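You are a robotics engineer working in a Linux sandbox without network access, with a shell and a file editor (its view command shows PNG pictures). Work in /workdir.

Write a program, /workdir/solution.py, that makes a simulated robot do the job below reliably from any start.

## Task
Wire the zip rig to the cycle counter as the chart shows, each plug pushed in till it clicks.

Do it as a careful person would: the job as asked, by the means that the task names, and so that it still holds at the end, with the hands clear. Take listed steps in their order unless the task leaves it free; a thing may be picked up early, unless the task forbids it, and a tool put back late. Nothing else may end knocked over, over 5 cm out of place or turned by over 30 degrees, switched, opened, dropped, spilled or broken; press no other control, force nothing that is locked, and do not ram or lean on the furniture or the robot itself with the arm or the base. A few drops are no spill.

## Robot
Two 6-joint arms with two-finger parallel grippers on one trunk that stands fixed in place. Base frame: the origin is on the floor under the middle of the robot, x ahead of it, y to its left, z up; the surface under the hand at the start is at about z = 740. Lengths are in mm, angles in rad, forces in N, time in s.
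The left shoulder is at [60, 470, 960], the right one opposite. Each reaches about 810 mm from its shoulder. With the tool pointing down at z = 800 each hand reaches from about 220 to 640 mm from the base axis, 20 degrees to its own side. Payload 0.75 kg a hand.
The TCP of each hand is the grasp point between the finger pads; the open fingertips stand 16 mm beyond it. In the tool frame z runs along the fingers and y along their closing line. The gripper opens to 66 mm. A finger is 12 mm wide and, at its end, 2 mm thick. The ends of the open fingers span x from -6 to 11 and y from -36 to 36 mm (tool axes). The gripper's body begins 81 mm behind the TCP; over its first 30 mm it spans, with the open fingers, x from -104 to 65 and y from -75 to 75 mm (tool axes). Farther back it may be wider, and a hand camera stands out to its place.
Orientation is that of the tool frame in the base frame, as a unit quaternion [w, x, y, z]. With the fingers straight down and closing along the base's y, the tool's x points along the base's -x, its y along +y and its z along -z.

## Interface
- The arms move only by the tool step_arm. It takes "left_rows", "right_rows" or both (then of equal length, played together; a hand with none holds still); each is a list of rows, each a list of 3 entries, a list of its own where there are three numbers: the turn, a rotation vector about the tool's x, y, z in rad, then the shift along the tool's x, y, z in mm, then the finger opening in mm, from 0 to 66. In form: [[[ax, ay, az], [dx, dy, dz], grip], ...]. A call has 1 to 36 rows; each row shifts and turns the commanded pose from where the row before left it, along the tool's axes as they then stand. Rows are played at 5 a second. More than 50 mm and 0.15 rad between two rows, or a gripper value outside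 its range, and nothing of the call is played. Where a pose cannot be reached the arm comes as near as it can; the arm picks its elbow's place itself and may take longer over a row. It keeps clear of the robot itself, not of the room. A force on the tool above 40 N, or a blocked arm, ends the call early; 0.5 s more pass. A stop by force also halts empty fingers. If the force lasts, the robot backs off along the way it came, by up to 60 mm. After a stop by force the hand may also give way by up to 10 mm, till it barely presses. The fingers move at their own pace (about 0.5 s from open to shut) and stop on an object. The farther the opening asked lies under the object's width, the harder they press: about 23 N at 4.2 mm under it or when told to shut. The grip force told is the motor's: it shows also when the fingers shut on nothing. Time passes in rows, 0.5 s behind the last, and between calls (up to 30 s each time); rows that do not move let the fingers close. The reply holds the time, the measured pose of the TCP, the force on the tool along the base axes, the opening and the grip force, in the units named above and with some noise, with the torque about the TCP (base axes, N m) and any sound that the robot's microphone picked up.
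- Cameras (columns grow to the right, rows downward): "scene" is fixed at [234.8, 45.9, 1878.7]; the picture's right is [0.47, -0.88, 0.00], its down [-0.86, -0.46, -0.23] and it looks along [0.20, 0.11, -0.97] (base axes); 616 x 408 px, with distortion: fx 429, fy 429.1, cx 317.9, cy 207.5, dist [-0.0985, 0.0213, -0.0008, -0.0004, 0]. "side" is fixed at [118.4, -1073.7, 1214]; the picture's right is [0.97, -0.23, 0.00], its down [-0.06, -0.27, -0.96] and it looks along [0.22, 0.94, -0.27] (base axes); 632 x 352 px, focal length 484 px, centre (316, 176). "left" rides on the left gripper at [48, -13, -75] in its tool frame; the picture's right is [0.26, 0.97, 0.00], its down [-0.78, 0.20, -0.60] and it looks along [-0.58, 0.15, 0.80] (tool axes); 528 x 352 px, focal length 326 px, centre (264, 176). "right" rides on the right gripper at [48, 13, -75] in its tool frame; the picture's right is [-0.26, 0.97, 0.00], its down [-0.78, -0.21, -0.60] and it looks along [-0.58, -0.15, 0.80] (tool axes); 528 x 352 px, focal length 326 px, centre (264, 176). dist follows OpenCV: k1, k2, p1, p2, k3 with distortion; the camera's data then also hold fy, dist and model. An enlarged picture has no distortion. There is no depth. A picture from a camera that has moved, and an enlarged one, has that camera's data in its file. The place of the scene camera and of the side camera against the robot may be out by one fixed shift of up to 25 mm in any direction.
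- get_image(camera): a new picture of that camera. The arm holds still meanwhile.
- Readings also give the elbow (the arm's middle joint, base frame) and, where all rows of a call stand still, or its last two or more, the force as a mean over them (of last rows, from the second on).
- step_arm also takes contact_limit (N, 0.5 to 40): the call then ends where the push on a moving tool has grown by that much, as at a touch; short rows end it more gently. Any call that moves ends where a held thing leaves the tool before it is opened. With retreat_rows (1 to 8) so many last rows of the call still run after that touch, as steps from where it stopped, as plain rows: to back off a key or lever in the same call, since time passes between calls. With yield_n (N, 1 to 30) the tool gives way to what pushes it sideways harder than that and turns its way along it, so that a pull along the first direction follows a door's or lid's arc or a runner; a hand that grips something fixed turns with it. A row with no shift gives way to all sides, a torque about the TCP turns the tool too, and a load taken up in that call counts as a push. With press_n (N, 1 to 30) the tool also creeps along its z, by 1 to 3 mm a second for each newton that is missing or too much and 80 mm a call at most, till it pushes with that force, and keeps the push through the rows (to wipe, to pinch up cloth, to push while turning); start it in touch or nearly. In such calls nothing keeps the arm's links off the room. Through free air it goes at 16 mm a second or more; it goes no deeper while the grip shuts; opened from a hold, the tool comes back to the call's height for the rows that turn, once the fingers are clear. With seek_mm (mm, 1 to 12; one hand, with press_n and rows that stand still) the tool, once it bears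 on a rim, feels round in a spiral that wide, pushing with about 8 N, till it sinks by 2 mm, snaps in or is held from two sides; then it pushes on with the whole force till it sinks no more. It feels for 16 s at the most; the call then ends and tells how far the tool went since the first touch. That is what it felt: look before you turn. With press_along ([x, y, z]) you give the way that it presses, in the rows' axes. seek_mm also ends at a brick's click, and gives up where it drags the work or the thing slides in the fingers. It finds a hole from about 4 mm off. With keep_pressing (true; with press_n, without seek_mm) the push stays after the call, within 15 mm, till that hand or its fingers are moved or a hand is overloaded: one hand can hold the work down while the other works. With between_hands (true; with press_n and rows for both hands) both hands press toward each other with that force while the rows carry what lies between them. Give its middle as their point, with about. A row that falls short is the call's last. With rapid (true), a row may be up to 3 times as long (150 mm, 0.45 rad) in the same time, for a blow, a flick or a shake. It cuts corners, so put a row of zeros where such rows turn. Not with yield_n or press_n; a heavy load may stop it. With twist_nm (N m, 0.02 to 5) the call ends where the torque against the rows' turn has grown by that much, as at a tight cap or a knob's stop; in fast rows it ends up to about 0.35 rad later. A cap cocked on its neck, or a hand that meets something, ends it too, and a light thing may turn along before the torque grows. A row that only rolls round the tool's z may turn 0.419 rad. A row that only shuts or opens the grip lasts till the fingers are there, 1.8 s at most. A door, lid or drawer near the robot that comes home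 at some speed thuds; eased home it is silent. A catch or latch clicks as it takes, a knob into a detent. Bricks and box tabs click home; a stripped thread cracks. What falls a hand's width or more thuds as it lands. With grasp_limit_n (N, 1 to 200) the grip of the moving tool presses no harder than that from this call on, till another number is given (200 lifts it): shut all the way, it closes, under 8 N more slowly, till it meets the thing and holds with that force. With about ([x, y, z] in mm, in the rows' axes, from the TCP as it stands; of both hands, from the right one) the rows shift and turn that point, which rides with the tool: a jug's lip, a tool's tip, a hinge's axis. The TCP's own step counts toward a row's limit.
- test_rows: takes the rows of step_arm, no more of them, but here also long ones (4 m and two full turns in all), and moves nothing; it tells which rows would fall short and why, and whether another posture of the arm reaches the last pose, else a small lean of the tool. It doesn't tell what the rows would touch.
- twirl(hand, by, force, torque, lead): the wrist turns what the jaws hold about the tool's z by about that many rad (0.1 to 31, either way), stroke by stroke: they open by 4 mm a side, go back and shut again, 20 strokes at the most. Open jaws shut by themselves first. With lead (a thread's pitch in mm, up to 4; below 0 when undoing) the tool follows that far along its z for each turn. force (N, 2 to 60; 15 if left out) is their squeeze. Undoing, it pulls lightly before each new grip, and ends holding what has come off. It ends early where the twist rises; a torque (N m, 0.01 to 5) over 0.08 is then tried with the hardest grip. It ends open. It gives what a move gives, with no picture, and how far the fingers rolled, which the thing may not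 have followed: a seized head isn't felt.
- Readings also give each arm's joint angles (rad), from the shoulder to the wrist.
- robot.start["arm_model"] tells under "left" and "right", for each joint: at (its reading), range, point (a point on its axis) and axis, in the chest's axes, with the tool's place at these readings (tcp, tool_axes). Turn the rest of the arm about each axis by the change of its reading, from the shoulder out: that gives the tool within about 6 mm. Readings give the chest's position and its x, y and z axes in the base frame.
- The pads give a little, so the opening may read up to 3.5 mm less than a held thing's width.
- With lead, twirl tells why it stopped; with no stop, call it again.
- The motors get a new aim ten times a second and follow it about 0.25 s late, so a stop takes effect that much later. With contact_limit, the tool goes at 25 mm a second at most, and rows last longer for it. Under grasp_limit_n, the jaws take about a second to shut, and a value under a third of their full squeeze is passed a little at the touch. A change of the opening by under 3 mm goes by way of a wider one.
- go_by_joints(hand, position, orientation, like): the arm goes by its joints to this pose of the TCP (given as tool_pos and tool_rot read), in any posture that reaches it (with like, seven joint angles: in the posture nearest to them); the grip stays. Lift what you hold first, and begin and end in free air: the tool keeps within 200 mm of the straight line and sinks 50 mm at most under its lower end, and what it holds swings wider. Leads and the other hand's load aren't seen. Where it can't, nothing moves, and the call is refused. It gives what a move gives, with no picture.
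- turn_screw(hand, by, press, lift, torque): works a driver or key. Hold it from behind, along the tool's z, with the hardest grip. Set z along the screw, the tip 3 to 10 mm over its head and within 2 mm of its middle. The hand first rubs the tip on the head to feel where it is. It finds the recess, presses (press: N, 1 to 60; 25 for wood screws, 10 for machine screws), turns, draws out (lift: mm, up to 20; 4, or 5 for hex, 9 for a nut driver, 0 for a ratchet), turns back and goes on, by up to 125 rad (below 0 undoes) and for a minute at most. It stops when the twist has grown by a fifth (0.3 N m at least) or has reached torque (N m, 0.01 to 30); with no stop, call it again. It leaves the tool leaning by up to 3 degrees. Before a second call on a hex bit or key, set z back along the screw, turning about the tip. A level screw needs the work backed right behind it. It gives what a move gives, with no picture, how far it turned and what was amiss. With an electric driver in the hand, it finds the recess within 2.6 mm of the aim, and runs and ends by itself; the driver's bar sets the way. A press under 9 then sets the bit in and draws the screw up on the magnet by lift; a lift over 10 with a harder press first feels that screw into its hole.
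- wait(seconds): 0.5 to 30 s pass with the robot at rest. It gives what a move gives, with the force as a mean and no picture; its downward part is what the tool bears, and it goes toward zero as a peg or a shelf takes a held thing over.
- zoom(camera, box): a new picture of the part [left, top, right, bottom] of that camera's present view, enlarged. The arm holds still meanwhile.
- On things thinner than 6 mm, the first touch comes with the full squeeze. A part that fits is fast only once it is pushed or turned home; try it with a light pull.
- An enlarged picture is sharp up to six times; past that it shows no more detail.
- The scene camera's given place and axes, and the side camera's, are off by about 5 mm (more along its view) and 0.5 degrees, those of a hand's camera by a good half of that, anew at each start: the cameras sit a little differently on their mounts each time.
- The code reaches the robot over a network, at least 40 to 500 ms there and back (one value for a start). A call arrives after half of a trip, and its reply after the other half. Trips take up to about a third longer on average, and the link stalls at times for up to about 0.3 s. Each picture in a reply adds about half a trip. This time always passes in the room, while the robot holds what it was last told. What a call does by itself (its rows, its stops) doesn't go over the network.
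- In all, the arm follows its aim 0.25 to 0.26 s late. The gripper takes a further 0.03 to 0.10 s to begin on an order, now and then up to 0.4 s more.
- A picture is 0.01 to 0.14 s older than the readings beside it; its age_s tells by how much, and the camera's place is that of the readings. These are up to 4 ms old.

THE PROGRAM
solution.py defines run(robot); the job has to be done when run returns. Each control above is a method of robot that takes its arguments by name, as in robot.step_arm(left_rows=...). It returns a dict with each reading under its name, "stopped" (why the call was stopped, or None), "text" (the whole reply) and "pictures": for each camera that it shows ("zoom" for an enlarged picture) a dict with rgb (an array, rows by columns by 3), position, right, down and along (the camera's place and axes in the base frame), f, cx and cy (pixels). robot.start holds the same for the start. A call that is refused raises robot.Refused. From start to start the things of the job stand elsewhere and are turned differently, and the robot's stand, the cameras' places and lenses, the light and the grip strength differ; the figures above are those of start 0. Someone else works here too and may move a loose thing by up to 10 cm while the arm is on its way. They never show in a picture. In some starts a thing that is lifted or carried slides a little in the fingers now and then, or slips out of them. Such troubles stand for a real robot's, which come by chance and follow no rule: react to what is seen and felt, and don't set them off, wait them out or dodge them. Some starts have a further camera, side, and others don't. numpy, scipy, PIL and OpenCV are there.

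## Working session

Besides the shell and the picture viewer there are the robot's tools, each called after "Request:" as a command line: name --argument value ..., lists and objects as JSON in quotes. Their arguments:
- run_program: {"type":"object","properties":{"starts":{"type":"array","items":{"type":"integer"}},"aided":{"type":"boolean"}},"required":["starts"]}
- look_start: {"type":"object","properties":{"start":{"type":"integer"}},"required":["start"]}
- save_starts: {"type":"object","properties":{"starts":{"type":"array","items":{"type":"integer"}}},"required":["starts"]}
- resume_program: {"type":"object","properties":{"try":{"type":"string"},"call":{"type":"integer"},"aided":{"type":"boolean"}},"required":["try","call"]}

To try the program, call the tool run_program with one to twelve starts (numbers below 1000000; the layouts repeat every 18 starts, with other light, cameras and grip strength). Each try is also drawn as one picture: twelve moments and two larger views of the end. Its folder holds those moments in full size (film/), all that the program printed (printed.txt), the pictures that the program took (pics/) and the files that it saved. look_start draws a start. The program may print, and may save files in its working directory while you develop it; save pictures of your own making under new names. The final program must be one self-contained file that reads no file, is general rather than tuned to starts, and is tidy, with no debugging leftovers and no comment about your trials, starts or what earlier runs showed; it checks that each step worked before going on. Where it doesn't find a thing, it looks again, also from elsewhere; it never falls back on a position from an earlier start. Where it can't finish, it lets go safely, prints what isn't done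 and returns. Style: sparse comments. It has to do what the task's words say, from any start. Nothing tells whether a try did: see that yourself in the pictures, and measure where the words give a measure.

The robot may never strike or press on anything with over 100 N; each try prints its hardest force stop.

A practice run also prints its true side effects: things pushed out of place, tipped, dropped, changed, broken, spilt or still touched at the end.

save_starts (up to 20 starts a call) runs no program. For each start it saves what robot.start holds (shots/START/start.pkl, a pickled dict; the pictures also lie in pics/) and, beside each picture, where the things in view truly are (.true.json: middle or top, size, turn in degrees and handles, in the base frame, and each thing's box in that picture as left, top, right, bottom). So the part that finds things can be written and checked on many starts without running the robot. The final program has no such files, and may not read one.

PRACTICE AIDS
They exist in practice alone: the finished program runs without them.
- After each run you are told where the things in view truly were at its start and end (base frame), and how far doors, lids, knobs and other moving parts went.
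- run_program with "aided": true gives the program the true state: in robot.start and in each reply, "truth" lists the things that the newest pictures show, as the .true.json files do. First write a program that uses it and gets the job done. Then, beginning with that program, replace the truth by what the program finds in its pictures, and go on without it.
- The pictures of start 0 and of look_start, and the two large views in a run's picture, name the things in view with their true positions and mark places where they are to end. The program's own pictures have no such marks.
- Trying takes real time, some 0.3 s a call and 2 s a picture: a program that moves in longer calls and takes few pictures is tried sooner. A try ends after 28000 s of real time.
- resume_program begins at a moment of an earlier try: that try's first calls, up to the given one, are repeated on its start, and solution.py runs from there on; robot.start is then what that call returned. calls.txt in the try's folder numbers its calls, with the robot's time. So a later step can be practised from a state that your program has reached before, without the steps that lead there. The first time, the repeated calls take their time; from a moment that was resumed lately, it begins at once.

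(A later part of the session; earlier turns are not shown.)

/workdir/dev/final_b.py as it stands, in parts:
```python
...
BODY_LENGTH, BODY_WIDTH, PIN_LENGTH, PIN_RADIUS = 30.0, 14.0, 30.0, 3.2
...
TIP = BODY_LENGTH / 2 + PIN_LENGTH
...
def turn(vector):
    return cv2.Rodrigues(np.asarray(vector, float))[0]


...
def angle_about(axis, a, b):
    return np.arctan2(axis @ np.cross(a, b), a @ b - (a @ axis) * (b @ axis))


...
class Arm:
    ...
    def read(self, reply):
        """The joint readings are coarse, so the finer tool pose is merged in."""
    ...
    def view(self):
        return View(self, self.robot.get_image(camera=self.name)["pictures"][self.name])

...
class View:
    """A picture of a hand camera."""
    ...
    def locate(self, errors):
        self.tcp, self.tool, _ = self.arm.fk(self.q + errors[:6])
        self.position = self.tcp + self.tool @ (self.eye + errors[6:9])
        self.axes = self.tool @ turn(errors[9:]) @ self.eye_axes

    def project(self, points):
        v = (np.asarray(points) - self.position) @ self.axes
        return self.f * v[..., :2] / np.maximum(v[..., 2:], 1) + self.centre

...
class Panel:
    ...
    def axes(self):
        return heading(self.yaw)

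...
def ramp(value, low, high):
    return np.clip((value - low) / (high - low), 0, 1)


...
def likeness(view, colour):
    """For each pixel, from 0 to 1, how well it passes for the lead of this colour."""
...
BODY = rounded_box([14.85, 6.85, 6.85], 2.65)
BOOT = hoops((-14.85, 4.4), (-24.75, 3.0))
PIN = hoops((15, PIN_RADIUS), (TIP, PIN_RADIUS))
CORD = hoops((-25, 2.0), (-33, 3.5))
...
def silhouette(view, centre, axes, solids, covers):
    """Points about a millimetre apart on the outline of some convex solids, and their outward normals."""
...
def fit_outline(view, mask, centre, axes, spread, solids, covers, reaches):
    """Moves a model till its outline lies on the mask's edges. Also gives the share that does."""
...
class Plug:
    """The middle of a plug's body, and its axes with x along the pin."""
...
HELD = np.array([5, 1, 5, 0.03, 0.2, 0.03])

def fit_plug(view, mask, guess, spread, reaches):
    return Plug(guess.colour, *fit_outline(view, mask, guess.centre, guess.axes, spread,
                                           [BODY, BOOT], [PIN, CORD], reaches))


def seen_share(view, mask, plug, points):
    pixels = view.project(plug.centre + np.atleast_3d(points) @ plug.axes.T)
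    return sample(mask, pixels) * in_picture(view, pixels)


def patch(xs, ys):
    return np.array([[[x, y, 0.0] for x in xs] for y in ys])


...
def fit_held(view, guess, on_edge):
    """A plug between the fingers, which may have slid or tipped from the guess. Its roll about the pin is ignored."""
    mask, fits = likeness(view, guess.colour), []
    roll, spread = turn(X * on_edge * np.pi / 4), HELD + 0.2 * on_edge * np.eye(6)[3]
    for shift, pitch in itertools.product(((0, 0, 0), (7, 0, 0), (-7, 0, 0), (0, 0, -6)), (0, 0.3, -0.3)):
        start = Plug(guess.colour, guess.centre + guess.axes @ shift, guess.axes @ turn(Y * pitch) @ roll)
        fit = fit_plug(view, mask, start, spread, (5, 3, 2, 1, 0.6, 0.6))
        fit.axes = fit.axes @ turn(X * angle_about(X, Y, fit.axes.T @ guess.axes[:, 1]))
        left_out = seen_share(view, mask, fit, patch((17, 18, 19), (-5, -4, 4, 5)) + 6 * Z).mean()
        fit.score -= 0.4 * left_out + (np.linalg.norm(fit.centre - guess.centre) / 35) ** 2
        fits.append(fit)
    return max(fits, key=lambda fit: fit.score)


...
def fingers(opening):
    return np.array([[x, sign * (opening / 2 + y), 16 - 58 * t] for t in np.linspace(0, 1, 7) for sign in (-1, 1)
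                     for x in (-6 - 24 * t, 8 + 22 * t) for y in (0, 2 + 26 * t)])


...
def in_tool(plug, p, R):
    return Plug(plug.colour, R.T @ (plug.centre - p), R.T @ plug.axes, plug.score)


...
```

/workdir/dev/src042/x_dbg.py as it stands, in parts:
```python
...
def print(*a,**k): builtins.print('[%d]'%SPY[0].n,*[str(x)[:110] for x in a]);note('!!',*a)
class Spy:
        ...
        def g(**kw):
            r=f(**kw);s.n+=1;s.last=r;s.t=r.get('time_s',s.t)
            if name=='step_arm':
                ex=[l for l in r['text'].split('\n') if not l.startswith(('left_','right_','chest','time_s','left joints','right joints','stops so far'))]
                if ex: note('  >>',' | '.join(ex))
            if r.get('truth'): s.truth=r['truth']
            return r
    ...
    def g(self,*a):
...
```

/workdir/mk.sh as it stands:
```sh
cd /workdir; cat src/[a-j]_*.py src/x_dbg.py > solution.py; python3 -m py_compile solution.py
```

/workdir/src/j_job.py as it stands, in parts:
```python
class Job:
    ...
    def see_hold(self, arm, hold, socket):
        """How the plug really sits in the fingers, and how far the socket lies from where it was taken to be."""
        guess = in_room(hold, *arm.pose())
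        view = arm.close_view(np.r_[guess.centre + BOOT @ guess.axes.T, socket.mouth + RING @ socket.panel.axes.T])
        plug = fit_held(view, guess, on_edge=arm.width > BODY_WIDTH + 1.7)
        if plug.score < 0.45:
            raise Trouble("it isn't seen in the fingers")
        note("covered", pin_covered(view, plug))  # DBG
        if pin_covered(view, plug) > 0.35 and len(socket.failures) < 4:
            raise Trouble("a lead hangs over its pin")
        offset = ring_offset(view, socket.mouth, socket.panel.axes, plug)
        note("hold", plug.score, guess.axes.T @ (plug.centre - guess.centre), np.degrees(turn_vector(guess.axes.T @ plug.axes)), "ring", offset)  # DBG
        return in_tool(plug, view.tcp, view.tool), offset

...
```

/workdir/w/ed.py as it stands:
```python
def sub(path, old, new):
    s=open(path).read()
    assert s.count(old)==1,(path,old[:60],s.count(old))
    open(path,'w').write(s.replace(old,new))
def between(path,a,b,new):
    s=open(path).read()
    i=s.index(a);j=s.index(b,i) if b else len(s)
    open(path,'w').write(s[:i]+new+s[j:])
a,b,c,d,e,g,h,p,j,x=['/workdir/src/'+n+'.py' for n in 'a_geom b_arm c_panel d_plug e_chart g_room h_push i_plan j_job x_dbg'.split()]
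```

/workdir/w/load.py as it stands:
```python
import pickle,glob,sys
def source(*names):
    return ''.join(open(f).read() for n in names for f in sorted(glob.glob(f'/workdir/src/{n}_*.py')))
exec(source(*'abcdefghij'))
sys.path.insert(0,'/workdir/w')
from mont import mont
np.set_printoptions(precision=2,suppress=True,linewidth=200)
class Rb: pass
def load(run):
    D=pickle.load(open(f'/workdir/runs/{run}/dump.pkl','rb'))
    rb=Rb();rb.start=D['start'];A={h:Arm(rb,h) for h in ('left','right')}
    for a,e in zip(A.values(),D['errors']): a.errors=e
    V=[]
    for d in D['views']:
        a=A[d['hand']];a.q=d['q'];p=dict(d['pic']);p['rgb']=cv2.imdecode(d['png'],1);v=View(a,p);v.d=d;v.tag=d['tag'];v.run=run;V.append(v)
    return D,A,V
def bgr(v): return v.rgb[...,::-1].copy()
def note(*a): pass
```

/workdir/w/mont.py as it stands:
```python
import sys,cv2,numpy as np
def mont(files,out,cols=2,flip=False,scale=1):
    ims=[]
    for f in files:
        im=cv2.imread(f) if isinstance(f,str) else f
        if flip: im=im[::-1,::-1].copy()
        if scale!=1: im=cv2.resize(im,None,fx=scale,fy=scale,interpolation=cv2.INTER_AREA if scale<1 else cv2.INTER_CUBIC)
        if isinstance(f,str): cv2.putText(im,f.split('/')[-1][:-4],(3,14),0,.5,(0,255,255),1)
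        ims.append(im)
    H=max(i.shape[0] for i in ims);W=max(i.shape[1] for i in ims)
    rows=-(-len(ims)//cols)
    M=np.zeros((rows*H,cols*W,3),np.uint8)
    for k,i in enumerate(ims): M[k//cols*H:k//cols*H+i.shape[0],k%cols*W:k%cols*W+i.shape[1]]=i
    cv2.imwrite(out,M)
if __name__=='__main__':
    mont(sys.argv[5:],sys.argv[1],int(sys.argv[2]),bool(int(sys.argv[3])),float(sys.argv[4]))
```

```bash
cd /workdir && cat > w/h1.py <<'E'
exec(open('/workdir/w/load.py').read())
ims=[]
for run,n in [a.split(':') for a in sys.argv[1:]]:
    D,A,V=load(run)
    v=min((v for v in V if v.tag=='see_hold'),key=lambda v:abs(v.d['n']-int(n)))
    v.locate(v.d['errors']);g=Plug(**v.d['loc']['guess'])
    p=fit_held(v,g,v.d['width']>BODY_WIDTH+1.7)
    fit_plug(v,likeness(v,g.colour),p,HELD*1e-3,(0.6,))
    e,c,m=fit_outline.last
    T=[t for t in v.d['truth'] if t[0]==g.colour and np.linalg.norm(t[1]-g.centre)<30]
    print(run,v.d['n'],g.colour,round(p.score,2),p.centre,p.centre-g.centre,T)
    im=bgr(v)
    pts,_=silhouette(v,p.centre,p.axes,[BODY,BOOT,PIN],[])
    for q in v.project(p.centre+pts@p.axes.T): cv2.circle(im,tuple(int(round(x)) for x in q),1,(0,255,0),-1)
    mk=cv2.cvtColor(np.uint8(likeness(v,g.colour)*255),cv2.COLOR_GRAY2BGR)
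    for q,k in zip(e,c): cv2.circle(mk,tuple(int(round(x)) for x in q),1,(0,200,0) if k>.4 else (0,0,255),-1)
    ims+=[im[::-1,::-1].copy(),mk[::-1,::-1].copy()]
mont(ims,'w/m.png',2)
E
python3 w/h1.py 045_start256:111 045_start256:127 038_start166:108
```

```text
045_start256 111 orange 0.69 [450.93  97.08 780.16] [ 4.25  0.54 -2.99] [('orange', array([464.,  96., 783.]), 0.0, 90)]
045_start256 127 orange 0.64 [447.61  93.36 776.63] [ 0.47  0.31 -0.99] [('orange', array([460.,  92., 780.]), -2.0, 88)]
038_start166 108 orange 0.69 [449.03  98.44 781.52] [ 1.64  0.72 -0.61] [('orange', array([463.,  96., 782.]), 1.0, 90)]
```

View /workdir/w/m.png

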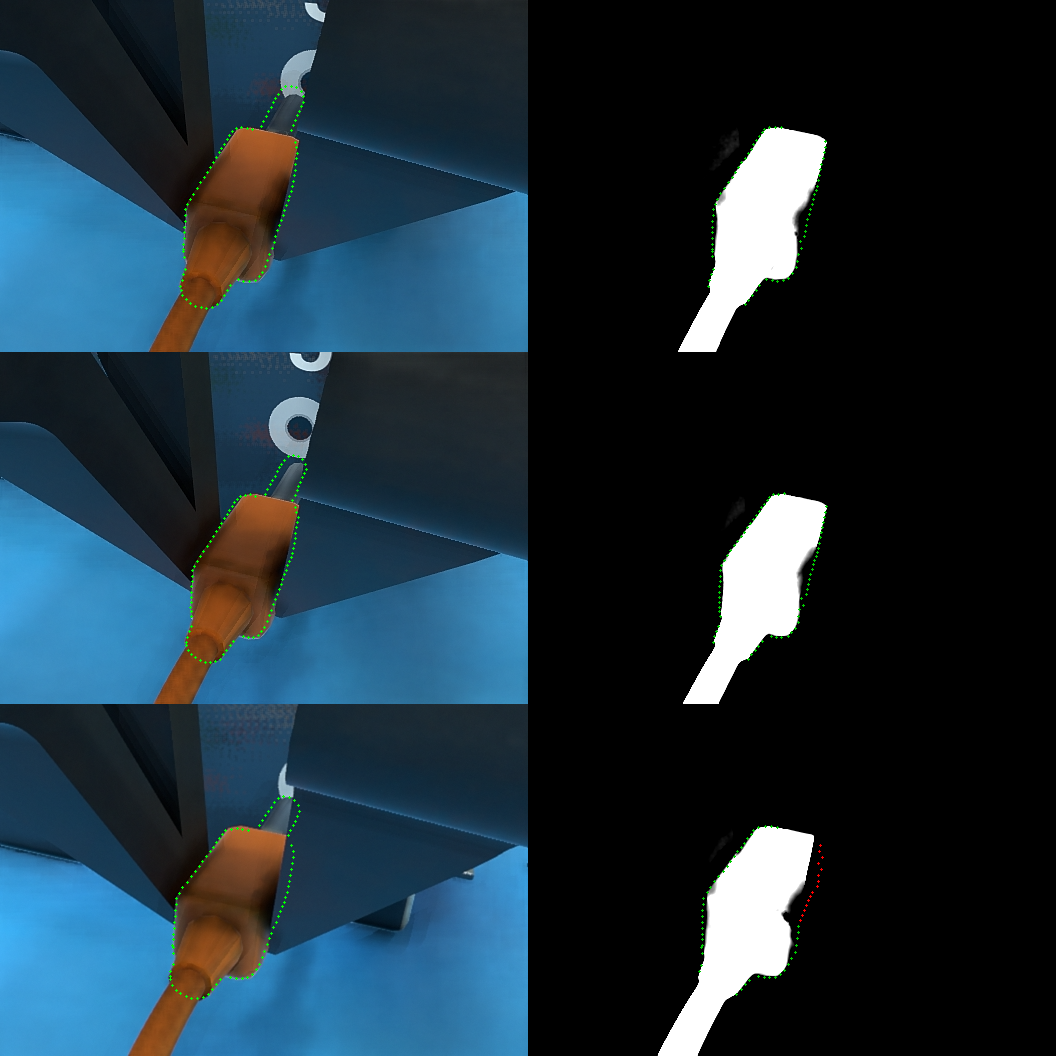

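```bash
cd /workdir && cat > w/h2.py <<'E'
exec(open('/workdir/w/load.py').read())
S=[]
for f in sorted(glob.glob('runs/03[128]*/dump.pkl')+glob.glob('runs/04*/dump.pkl')):
    run=f.split('/')[1]
    D,A,V=load(run)
    for v in V:
        if v.tag=='see_hold' and 'guess' in v.d['loc']:
            v.locate(v.d['errors'])
            g=v.d['loc']['guess']
            T=[t for t in v.d['truth'] if t[0]==g['colour'] and np.linalg.norm(t[1]-g['centre'])<30]
            if T: S.append(dict(run=run,n=v.d['n'],hand=v.arm.name,png=v.d['png'],f=v.f,centre=v.centre,position=v.position,axes=v.axes,tcp=v.tcp,tool=v.tool,guess=g,truth=T[0],width=v.d['width'],mouth=v.d['loc']['mouth']))
pickle.dump(S,open('w/holds.pkl','wb'));print(len(S))
E
python3 w/h2.py; cat > w/h3.py <<'E'
exec(open('/workdir/w/load.py').read())
cv2.setNumThreads(1)
S=pickle.load(open('w/holds.pkl','rb'))
def mk(s):
    v=View.__new__(View);v.rgb=cv2.imdecode(s['png'],1)
    for k in 'f centre position axes tcp tool'.split(): setattr(v,k,s[k])
    v.arm=Rb();v.arm.side=1 if s['hand']=='left' else -1;v.arm.width=s['width']
    return v,Plug(**s['guess'])
def one(i):
    s=S[i];v,g=mk(s);p=fit_held(v,g,s['width']>BODY_WIDTH+1.7)
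    return np.r_[p.centre-s['truth'][1],p.yaw-s['truth'][2],np.degrees(np.arcsin(p.axes[2,0])),p.score,p.centre+TIP*p.axes[:,0]-s['truth'][1],in_tool(p,v.tcp,v.tool).centre]
def report(name,E,show=0):
    E=np.array(E);d=E.copy();key=[(s['run'],s['hand']) for s in S]
    for k in set(key):
        m=np.array([x==k for x in key]);d[m,:9]-=np.median(E[m,:9],0)
    mad=np.median(abs(d[:,:9]),0)*1.48
    print(name,'mad',mad[[0,1,2,3,4]],'tip',mad[6:9],'|x|>2.5:',(abs(d[:,0])>2.5).sum(),'|z|>1.7:',(abs(d[:,2])>1.7).sum(),'|yaw|>2',(abs(d[:,3])>2).sum(),'score',E[:,5].mean().round(2),(E[:,5]<.5).sum())
    for i in np.argsort(-abs(d[:,0]))[:show]: print('  ',S[i]['run'],S[i]['n'],S[i]['hand'],S[i]['guess']['colour'],d[i,:5],E[i,5].round(2),'in tool',E[i,9:])
    return d
def run_all():
    import multiprocessing as mp
    with mp.Pool(2) as P: return P.map(one,range(len(S)),8)
E
cat > w/h4.py <<'E'
exec(open('/workdir/w/h3.py').read())
E=run_all();pickle.dump(E,open('w/hA.pkl','wb'));report('now',E,22)
E
time OMP_NUM_THREADS=1 OPENBLAS_NUM_THREADS=1 python3 w/h4.py
```

```text
633
now mad [0.7  0.32 0.46 0.33 0.73] tip [0.7  0.35 0.53] |x|>2.5: 39 |z|>1.7: 9 |yaw|>2 19 score 0.9 5
   032_start152 673 right yellow [-19.38   0.66   0.25  89.5   -2.2 ] 0.96 in tool [ 2.55 -1.94 14.23]
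   032_start152 211 right red [-18.26  -0.26  -0.48  88.02  -0.11] 0.96 in tool [ 2.98 -1.65 15.3 ]
   032_start152 586 right orange [-18.21   0.12   0.01  88.66  -0.85] 0.94 in tool [ 1.22 -1.56 13.95]
   032_start152 548 right green [-17.54  -0.12  -0.64  88.78  -0.18] 0.89 in tool [ 0.88 -1.57 17.61]
   038_start166 546 right white [11.67 -2.68 -3.42  1.94  2.41] 0.35 in tool [-3.58 -2.89 23.42]
   032_start152 294 right white [  6.33  -0.96  -4.04 -89.69  -7.04] 0.38 in tool [-0.63 -2.62 19.39]
   032_start152 249 right white [  5.49  -1.37  -3.3  270.01  -5.25] 0.49 in tool [-1.45 -2.41 18.71]
   031_start111 194 left red [-4.68  0.89 -1.36  0.43 -0.6 ] 0.88 in tool [ 4.43 -0.77 15.47]
   044_start237 195 left red [-4.61  0.72 -0.04 -0.04 -1.75] 0.82 in tool [ 3.32 -1.11 15.37]
   032_start150 385 left white [-4.6  -0.03  0.33  0.24 -1.07] 0.74 in tool [ 4.81 -1.11 19.03]
   045_start255 336 left white [-4.47  0.01 -0.58 -0.11  0.14] 0.91 in tool [ 3.65 -0.49 17.82]
   038_start165 343 left white [-4.38  0.11 -0.2  -0.05 -0.24] 0.87 in tool [ 4.71  0.11 18.78]
   031_start111 332 left white [-4.14  0.16 -0.75 -0.56  0.09] 0.89 in tool [ 5.23 -0.36 18.44]
   045_start255 198 left red [-4.02  0.51 -1.43  0.88  0.13] 0.93 in tool [ 1.97 -0.63 17.04]
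   032_start147 198 left red [-3.97  0.6  -0.54 -0.32 -0.29] 0.91 in tool [ 4.82 -0.13 17.28]
   031_start132 348 left white [-3.95 -0.11  0.46 -0.29 -0.79] 0.68 in tool [ 2.62  0.09 19.27]
   031_start111 444 left red [ 3.68  0.02 -0.01  0.73 -0.09] 1.0 in tool [ 2.28 -0.54 11.83]
   032_start147 512 left red [ 3.66 -0.08 -0.18  0.35 -0.77] 0.98 in tool [ 3.57 -0.91 13.68]
   038_start165 300 left yellow [-3.6  -0.27  0.02  0.15 -0.36] 1.0 in tool [ 2.94 -0.8  13.99]
   032_start147 393 left white [-3.6   0.6  -0.6  -0.03  1.47] 0.8 in tool [ 1.19 -0.27 16.09]
   045_start251 296 left white [ 3.54  1.7  -2.68  1.32  1.34] 0.55 in tool [-0.22  2.9  21.53]
   031_start118 303 left yellow [ 3.43 -0.2   0.72  0.02 -0.26] 0.95 in tool [ 2.34 -0.55 14.57]
real	0m58.317s
user	1m52.613s
sys	0m1.531s
```

```bash
cd /workdir && cat > w/h5.py <<'E'
exec(open('/workdir/w/load.py').read())
S=pickle.load(open('w/holds.pkl','rb'));K=[]
for run in sorted({s['run'] for s in S}):
    D=pickle.load(open(f'runs/{run}/dump.pkl','rb'))
    seated={(int(t[1][0]),int(t[1][1])) for d in D['views'][-12:] for t in d['truth'] if t[1][2]==780 and round(t[1][0]) in (517,567)}
    ys=np.array(sorted({round(y/5)*5 for x,y in seated}));x=max(x for x,y in seated)+15
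    for s in S:
        if s['run']==run:
            y=ys[abs(ys-s['mouth'][1]).argmin()]
            s['off']=s['mouth']-[x,y,780]
            if abs(s['off'][1])<18 and abs((s['truth'][2]+180)%360-180)<20: K.append(s)
pickle.dump(K,open('w/holds.pkl','wb'));print(len(K))
E
python3 w/h5.py; python3 - <<'E'
s=open('/workdir/w/h3.py').read()
s=s.replace("p.centre-s['truth'][1],p.yaw","p.centre-s['truth'][1]-s['off'],p.yaw").replace("p.axes[:,0]-s['truth'][1],","p.axes[:,0]-s['truth'][1]-s['off'],")
open('/workdir/w/h3.py','w').write(s)
E
time OMP_NUM_THREADS=1 OPENBLAS_NUM_THREADS=1 python3 w/h4.py
```

```text
578
now mad [0.5  0.29 0.44 0.3  0.71] tip [0.5  0.37 0.49] |x|>2.5: 3 |z|>1.7: 6 |yaw|>2 3 score 0.91 1
   038_start166 546 right white [11.64 -2.68 -3.42  1.94  2.41] 0.35 in tool [-3.58 -2.89 23.42]
   045_start251 296 left white [ 4.34  1.63 -2.68  1.32  1.34] 0.55 in tool [-0.22  2.9  21.53]
   032_start154 232 left white [-2.64  0.68  0.6  -0.65  0.39] 0.91 in tool [ 2.72  0.2  14.96]
   032_start154 273 left yellow [-2.35  0.    0.48  0.41 -0.93] 0.96 in tool [ 2.74 -0.32 15.16]
   038_start165 201 left red [ 2.11  1.06 -1.88 -0.35  3.46] 0.86 in tool [ 2.04 -0.19 19.66]
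   032_start144 146 left red [ 2.06  0.55 -1.    0.71  0.77] 0.97 in tool [ 1.45  1.07 12.2 ]
   038_start166 124 left orange [ 2.05  0.16 -2.01  0.89  1.33] 0.56 in tool [-0.55  1.9  16.42]
   031_start122 351 left yellow [ 1.9   0.24 -0.7  -0.04  0.68] 0.97 in tool [ 0.12  0.08 14.1 ]
   045_start253 275 right white [-1.9   0.23  0.39  0.62 -0.36] 0.8 in tool [ 2.43 -2.02  9.74]
   045_start256 289 left orange [-1.87 -0.2   1.54  1.46 -1.17] 0.77 in tool [-0.91  0.12 18.11]
   045_start251 412 left yellow [ 1.8   0.86 -2.34  0.    4.08] 0.73 in tool [-1.58  2.42 19.6 ]
   044_start243 526 left yellow [-1.76  0.    1.22 -0.47 -0.33] 0.98 in tool [ 1.29 -0.33 12.71]
   031_start125 417 left white [-1.64  0.15  0.55 -0.48 -0.01] 0.83 in tool [ 1.88  0.15 13.19]
   038_start156 273 right white [-1.59  0.34  0.3   0.    0.  ] 0.96 in tool [ 1.59 -0.75 12.57]
   045_start252 149 left red [ 1.55 -0.28  0.61 -0.13 -0.46] 0.89 in tool [-0.26  0.72 11.27]
   032_start152 510 left yellow [-1.51  0.41  0.44  0.14 -0.09] 0.98 in tool [ 1.03  0.29 13.38]
   032_start150 343 left red [ 1.49 -0.6  -0.47  0.    0.19] 0.92 in tool [ 2.29  0.13 14.82]
   032_start154 479 left yellow [-1.48  0.24  0.94  0.21 -2.17] 0.94 in tool [ 0.38 -0.31 13.94]
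   032_start149 450 left yellow [-1.48 -0.38  0.56 -0.57  0.  ] 1.0 in tool [ 0.06  0.04 13.56]
   038_start162 228 left white [-1.45 -0.05  0.31 -0.03  0.95] 0.81 in tool [ 0.23  0.55 12.88]
   044_start245 454 left yellow [ 1.45  0.83 -1.43  0.35  0.03] 0.9 in tool [-1.09  0.22 17.61]
   045_start256 327 left white [ 1.43  0.99 -0.87 -0.66  3.41] 0.6 in tool [-2.39  0.95 20.04]
real	0m52.602s
user	1m42.527s
sys	0m1.228s
```

```bash
cd /workdir && cat > w/h6.py <<'E'
exec(open('/workdir/w/h3.py').read())
ims=[]
pick=[('045_start251',296),('045_start256',111),('038_start166',124),('045_start251',412),('045_start256',327),('038_start166',546),('032_start149',450),('038_start156',273),('038_start165',201)]
for run,n in pick:
    s=[s for s in S if (s['run'],s['n'])==(run,n)][0];v,g=mk(s);p=fit_held(v,g,False)
    im=bgr(v)
    pts,_=silhouette(v,p.centre,p.axes,[BODY,BOOT,PIN],[])
    for q in v.project(p.centre+pts@p.axes.T): cv2.circle(im,tuple(int(round(x)) for x in q),1,(0,255,0),-1)
    F=fingers(14);F=F[(F[:,1]*v.arm.side<0)&(F[:,2]>-20)]
    cv2.polylines(im,[cv2.convexHull(np.int32(v.project(v.tcp+F@v.tool.T)))],True,(255,0,255),1)
    im=im[::-1,::-1].copy();cv2.putText(im,'%s %d %.2f'%(run,n,p.score),(3,16),0,.6,(0,255,255),2);ims.append(im)
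mont(ims,'w/m.png',3)
E
python3 w/h6.py
```

```text
(no output)
```

View /workdir/w/m.png

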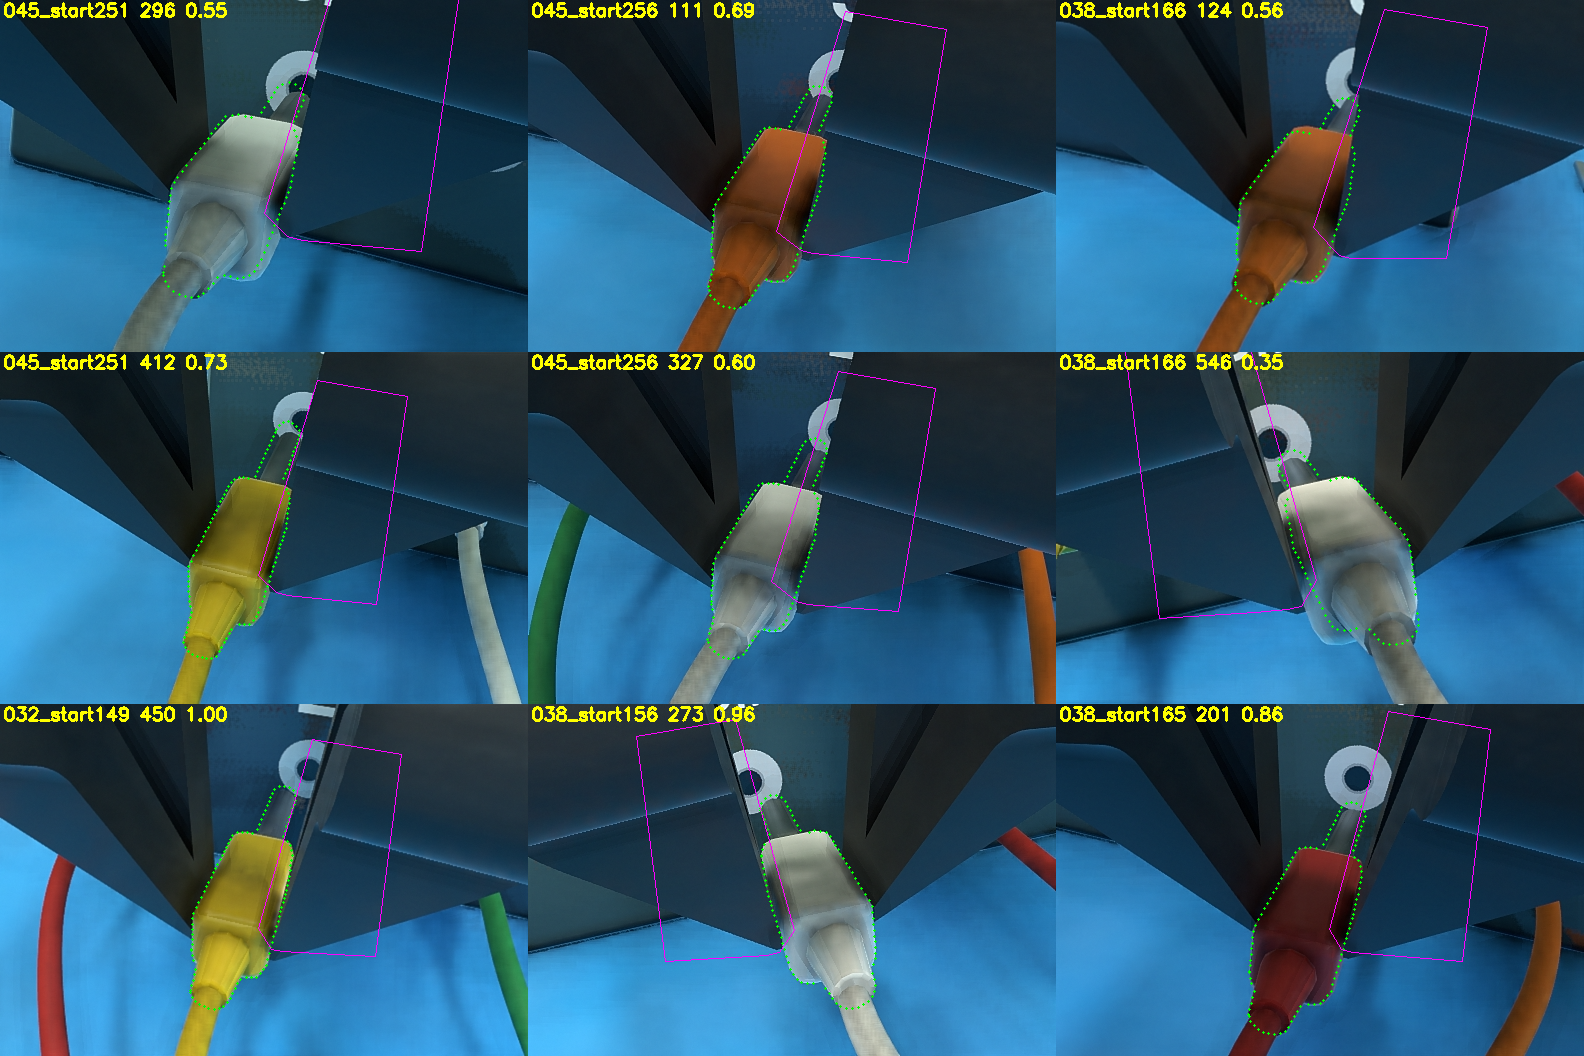

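```bash
cd /workdir && cat > w/h7.py <<'E'
exec(open('/workdir/w/h3.py').read())
def variant(width,zmin=-20,white=None):
    def fit_held(view, guess, on_edge):
        mask, fits = likeness(view, guess.colour), []
        if white and guess.colour=='white':
            rgb = cv2.GaussianBlur(np.float32(view.rgb), (0, 0), 0.7)
            hue, saturation, value = cv2.split(cv2.cvtColor(rgb, cv2.COLOR_RGB2HSV))
            bluish = abs(hue - 210) < 50
            mask=ramp(saturation, 0.3 + white[0] * bluish, 0.18 + white[1] * bluish) * ramp(rgb.min(axis=2), 50, 85)
        roll, spread = turn(X * on_edge * np.pi / 4), HELD + 0.2 * on_edge * np.eye(6)[3]
        for shift, pitch in itertools.product(((0, 0, 0), (7, 0, 0), (-7, 0, 0), (0, 0, -6)), (0, 0.3, -0.3)):
            start = Plug(guess.colour, guess.centre + guess.axes @ shift, guess.axes @ turn(Y * pitch) @ roll)
            covers=[PIN,CORD]
            if width:
                F=fingers(width);F=F[(F[:,1]*view.arm.side<0)&(F[:,2]>zmin)]
                covers.append((view.tcp+F@view.tool.T-start.centre)@start.axes)
            fit = Plug(guess.colour,*fit_outline(view,mask,start.centre,start.axes,spread,[BODY,BOOT],covers,(5, 3, 2, 1, 0.6, 0.6)))
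            fit.axes = fit.axes @ turn(X * angle_about(X, Y, fit.axes.T @ guess.axes[:, 1]))
            left_out = seen_share(view, mask, fit, patch((17, 18, 19), (-5, -4, 4, 5)) + 6 * Z).mean()
            fit.score -= 0.4 * left_out + (np.linalg.norm(fit.centre - guess.centre) / 35) ** 2
            fits.append(fit)
        return max(fits, key=lambda fit: fit.score)
    return fit_held
wh=np.array([s['guess']['colour']=='white' for s in S])
def rep(name,E):
    d=report(name,E,4);E=np.array(E)
    print('   rms tip',np.sqrt((d[:,6:9]**2).mean(0)),'tip lateral>1.3:',(np.hypot(d[:,7],d[:,8])>1.3).sum(),'>2:',(np.hypot(d[:,7],d[:,8])>2).sum(),'white rms',np.sqrt((d[wh,6:9]**2).mean(0)),'white score',E[wh,5].mean().round(2),'mean',np.median(E[:,6:9],0))
rep('now',pickle.load(open('w/hA.pkl','rb')))
for name,a in dict(finger=(12,),white=(0,-20,(0.2,0.18)),white2=(0,-20,(0.27,0.27))).items():
    fit_held=variant(*a);rep(name,run_all())
E
time OMP_NUM_THREADS=1 OPENBLAS_NUM_THREADS=1 python3 w/h7.py
```

```text
now mad [0.5  0.29 0.44 0.3  0.71] tip [0.5  0.37 0.49] |x|>2.5: 3 |z|>1.7: 6 |yaw|>2 3 score 0.91 1
   038_start166 546 right white [11.64 -2.68 -3.42  1.94  2.41] 0.35 in tool [-3.58 -2.89 23.42]
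   045_start251 296 left white [ 4.34  1.63 -2.68  1.32  1.34] 0.55 in tool [-0.22  2.9  21.53]
   032_start154 232 left white [-2.64  0.68  0.6  -0.65  0.39] 0.91 in tool [ 2.72  0.2  14.96]
   032_start154 273 left yellow [-2.35  0.    0.48  0.41 -0.93] 0.96 in tool [ 2.74 -0.32 15.16]
   rms tip [0.81 0.56 0.93] tip lateral>1.3: 92 >2: 31 white rms [1.35 0.54 0.85] white score 0.82 mean [44.95  0.3  -0.24]
finger mad [0.46 0.27 0.39 0.3  0.72] tip [0.45 0.37 0.51] |x|>2.5: 2 |z|>1.7: 4 |yaw|>2 2 score 0.98 0
   031_start118 264 right red [ 5.67 -1.34 -4.43  0.78  8.97] 0.79 in tool [-3.22 -1.99 19.77]
   032_start154 232 left white [-2.52  0.45  0.63 -0.46  0.14] 0.98 in tool [ 2.84  0.09 14.64]
   045_start252 227 left white [-2.34 -0.23  0.96 -0.54 -0.92] 1.0 in tool [ 0.07  0.58 12.98]
   032_start149 193 right white [-2.13  0.82  1.69  0.   -2.42] 0.74 in tool [ 3.73 -0.72 12.95]
   rms tip [0.66 0.51 0.92] tip lateral>1.3: 81 >2: 26 white rms [0.8  0.51 0.84] white score 0.95 mean [44.78  0.16 -0.11]
white mad [0.51 0.27 0.43 0.28 0.76] tip [0.5  0.36 0.51] |x|>2.5: 3 |z|>1.7: 7 |yaw|>2 3 score 0.92 1
   038_start166 546 right white [ 8.55 -2.51 -2.86 -1.09  1.37] 0.32 in tool [-1.54 -2.73 20.99]
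   032_start154 232 left white [-2.94  0.66  0.68 -0.43  0.02] 0.89 in tool [ 2.81  0.18 14.82]
   032_start154 273 left yellow [-2.51  0.    0.48  0.53 -0.93] 0.96 in tool [ 2.74 -0.32 15.16]
   038_start165 201 left red [ 2.12  1.16 -1.88 -0.37  3.46] 0.86 in tool [ 2.04 -0.19 19.66]
   rms tip [0.72 0.58 0.93] tip lateral>1.3: 93 >2: 32 white rms [1.09 0.61 0.86] white score 0.84 mean [44.93  0.29 -0.24]
white2 mad [0.5  0.28 0.44 0.29 0.68] tip [0.5  0.37 0.49] |x|>2.5: 2 |z|>1.7: 6 |yaw|>2 3 score 0.92 0
   032_start154 232 left white [-2.79  0.67  0.61 -0.53  0.38] 0.9 in tool [ 2.72  0.19 14.95]
   032_start154 273 left yellow [-2.5   0.    0.48  0.54 -0.93] 0.96 in tool [ 2.74 -0.32 15.16]
   045_start256 327 left white [-2.2  -0.43  1.51 -1.01 -0.03] 0.72 in tool [-0.17 -0.56 15.47]
   038_start165 201 left red [ 2.12  1.16 -1.88 -0.37  3.46] 0.86 in tool [ 2.04 -0.19 19.66]
   rms tip [0.63 0.56 0.93] tip lateral>1.3: 88 >2: 30 white rms [0.73 0.52 0.84] white score 0.86 mean [44.94  0.29 -0.24]
real	3m17.544s
user	6m15.403s
sys	0m4.486s
```

```bash
cd /workdir && sed -i '/^rep(.now/d; s/^for name,a in dict.*/for name,a in dict(both=(12,-20,(0.27,0.27)),finger14=(14.5,-20,(0.27,0.27))).items():/' w/h7.py && time OMP_NUM_THREADS=1 OPENBLAS_NUM_THREADS=1 python3 w/h7.py; python3 w/h1.py 031_start118:249 031_start118:264
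```

```text
both mad [0.46 0.27 0.38 0.29 0.72] tip [0.45 0.38 0.51] |x|>2.5: 2 |z|>1.7: 4 |yaw|>2 2 score 0.99 0
   031_start118 264 right red [ 5.67 -1.34 -4.43  0.78  8.97] 0.79 in tool [-3.22 -1.99 19.77]
   032_start154 232 left white [-2.74  0.42  0.74 -0.42  0.09] 0.98 in tool [ 2.88  0.06 14.54]
   045_start252 227 left white [-2.24 -0.22  0.92 -0.54 -0.85] 1.0 in tool [-0.    0.6  13.06]
   032_start144 146 left red [ 1.99  0.46 -1.36  0.73  1.58] 1.0 in tool [ 1.47  1.05 12.25]
   rms tip [0.66 0.51 0.92] tip lateral>1.3: 80 >2: 27 white rms [0.78 0.51 0.84] white score 0.97 mean [44.81  0.16 -0.11]
finger14 mad [0.48 0.28 0.39 0.28 0.65] tip [0.48 0.38 0.48] |x|>2.5: 1 |z|>1.7: 1 |yaw|>2 2 score 0.99 0
   032_start154 232 left white [-2.68  0.43  0.71 -0.44  0.37] 0.98 in tool [ 2.84  0.08 14.63]
   045_start252 227 left white [-2.28 -0.24  0.96 -0.6  -0.81] 1.0 in tool [ 0.01  0.59 13.02]
   038_start156 406 left green [  2.21   0.58   0.94  -0.13 -11.55] 0.99 in tool [1.42 0.45 8.9 ]
   032_start153 144 left orange [ 1.79  0.    0.   -0.62  0.  ] 1.0 in tool [ 0.85 -0.34 13.09]
   rms tip [0.62 0.51 0.92] tip lateral>1.3: 80 >2: 26 white rms [0.76 0.49 0.83] white score 0.97 mean [44.82  0.17 -0.12]
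031_start118 249 red 0.78 [456.89 -30.46 777.06] [ 2.13 -1.67 -2.29] [('red', array([466., -30., 777.]), 1.0, 91)]
031_start118 264 red 0.8 [450.34 -27.57 779.48] [-3.37  0.82  1.51] [('red', array([460., -27., 781.]), 2.0, 97)]
real	2m19.507s
user	4m30.242s
sys	0m3.600s
```

View /workdir/w/m.png

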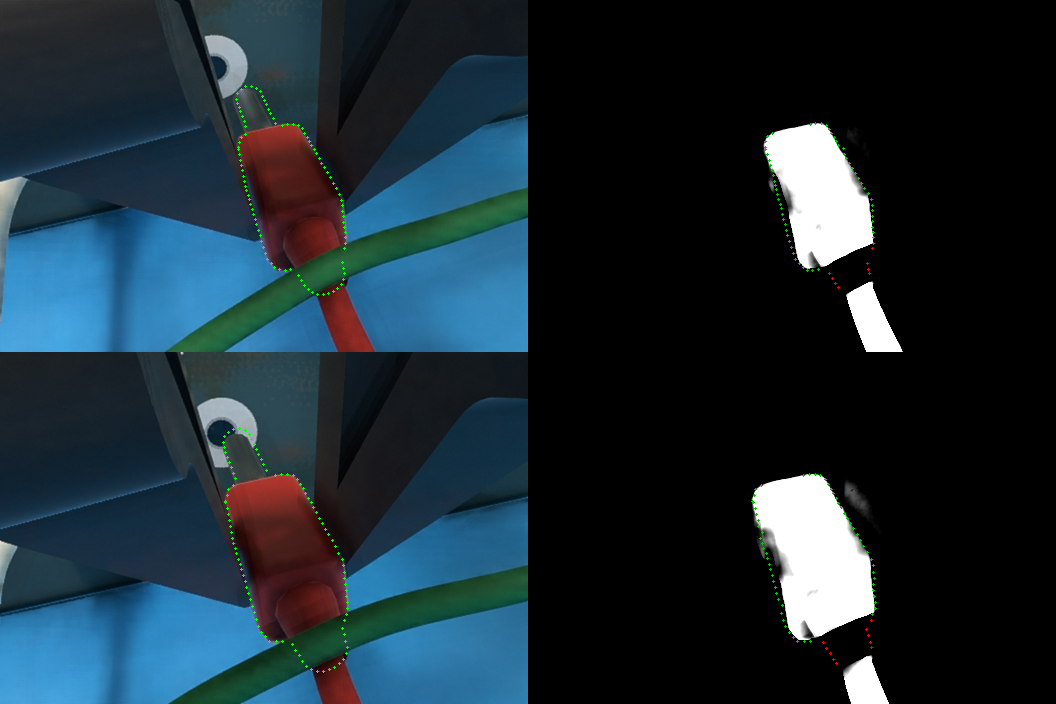

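```bash
cd /workdir && python3 - <<'E'
exec(open('w/ed.py').read())
sub(d,'''def fit_plug(view, mask, guess, spread, reaches):
    return Plug(guess.colour, *fit_outline(view, mask, guess.centre, guess.axes, spread,
                                           [BODY, BOOT], [PIN, CORD], reaches))
''','''def fit_plug(view, mask, guess, spread, reaches, in_front=()):
    covers = [PIN, CORD] + [(solid - guess.centre) @ guess.axes for solid in in_front]
    fit = fit_outline(view, mask, guess.centre, guess.axes, spread, [BODY, BOOT], covers, reaches)
    return Plug(guess.colour, *fit)
''')
sub(d,"def fit_held(view, guess, on_edge):","def fit_held(view, guess, width):")
sub(d,'''    mask, fits = likeness(view, guess.colour), []
    roll, spread =''','''    mask, on_edge, fits = likeness(view, guess.colour), width > BODY_WIDTH + 1.7, []
    near_finger = [view.tcp + view.tool @ v for v in fingers(width + 1.5) if v[1] * view.eye[1] > 0 and v[2] > -20]
    roll, spread =''')
sub(d,"spread, (5, 3, 2, 1, 0.6, 0.6))","spread, (5, 3, 2, 1, 0.6, 0.6), [near_finger])")
sub(j,"fit_held(view, guess, on_edge=arm.width > BODY_WIDTH + 1.7)","fit_held(view, guess, arm.width)")
s=open('w/h3.py').read()
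s=s.replace("s['width']>BODY_WIDTH+1.7","s['width']").replace("    return v,Plug","    v.eye=np.array([48,-13*v.arm.side,-75])\n    return v,Plug")
open('w/h3.py','w').write(s)
s=open('w/h7.py').read()
open('w/h8.py','w').write("exec(open('/workdir/w/h3.py').read())\n"+s[s.index('wh=np'):s.index('for name,a')]+"E=run_all();rep('src',E);E=np.array(E);print(np.sort(E[:,5])[:12])\nfor i,s in enumerate(S):\n    if (s['run'],s['n']) in (('045_start256',111),('045_start256',127),('038_start166',108),('038_start166',124),('038_start166',546),('045_start251',296),('038_start156',406)): print(s['run'],s['n'],s['width'],E[i,:6])\n")
E
time OMP_NUM_THREADS=1 OPENBLAS_NUM_THREADS=1 python3 w/h8.py
```

```text
src mad [0.46 0.28 0.38 0.28 0.69] tip [0.47 0.38 0.5 ] |x|>2.5: 1 |z|>1.7: 1 |yaw|>2 2 score 0.98 0
   032_start154 232 left white [-2.52  0.51  0.62 -0.49  0.32] 0.98 in tool [ 2.84  0.08 14.64]
   045_start252 227 left white [-2.14 -0.22  0.94 -0.56 -0.76] 1.0 in tool [ 0.02  0.59 13.02]
   032_start149 193 right white [-2.11  0.83  1.66  0.   -2.15] 0.74 in tool [ 3.73 -0.72 12.95]
   045_start252 149 left red [ 1.86  0.    0.06 -0.12  0.22] 1.0 in tool [-0.39  0.81 11.64]
   rms tip [0.62 0.51 0.91] tip lateral>1.3: 80 >2: 26 white rms [0.8  0.51 0.84] white score 0.95 mean [44.82  0.17 -0.12]
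[0.68 0.68 0.72 0.73 0.73 0.74 0.77 0.77 0.78 0.78 0.8  0.81]
038_start156 406 13.5 [  1.23   0.42   1.36  -0.28 -11.92   0.98]
038_start166 108 12.9 [ 1.03  0.95  0.57 -0.33 -0.84  1.  ]
038_start166 124 12.9 [ 0.78  0.67 -0.22 -0.24  2.16  1.  ]
038_start166 546 12.9 [ 1.14 -0.64 -0.1   0.08  0.24  0.83]
045_start251 296 13.1 [-0.86  0.75 -0.33  0.47 -0.24  1.  ]
045_start256 111 12.9 [-0.17  0.19 -0.85  0.34  0.12  1.  ]
045_start256 127 12.8 [ 0.64  0.53 -1.27 -0.29 -1.1   0.99]
real	1m7.082s
user	2m10.068s
sys	0m1.697s
```

```bash
cd /workdir && python3 - <<'E'
exec(open('w/ed.py').read())
sub(j,"if plug.score < 0.45:","if plug.score < 0.55:")
E
python3 mkfinal.py && sh mk.sh
```

```text
unused ['_', '__init__']
undefined []
1530 lines; long: []
```

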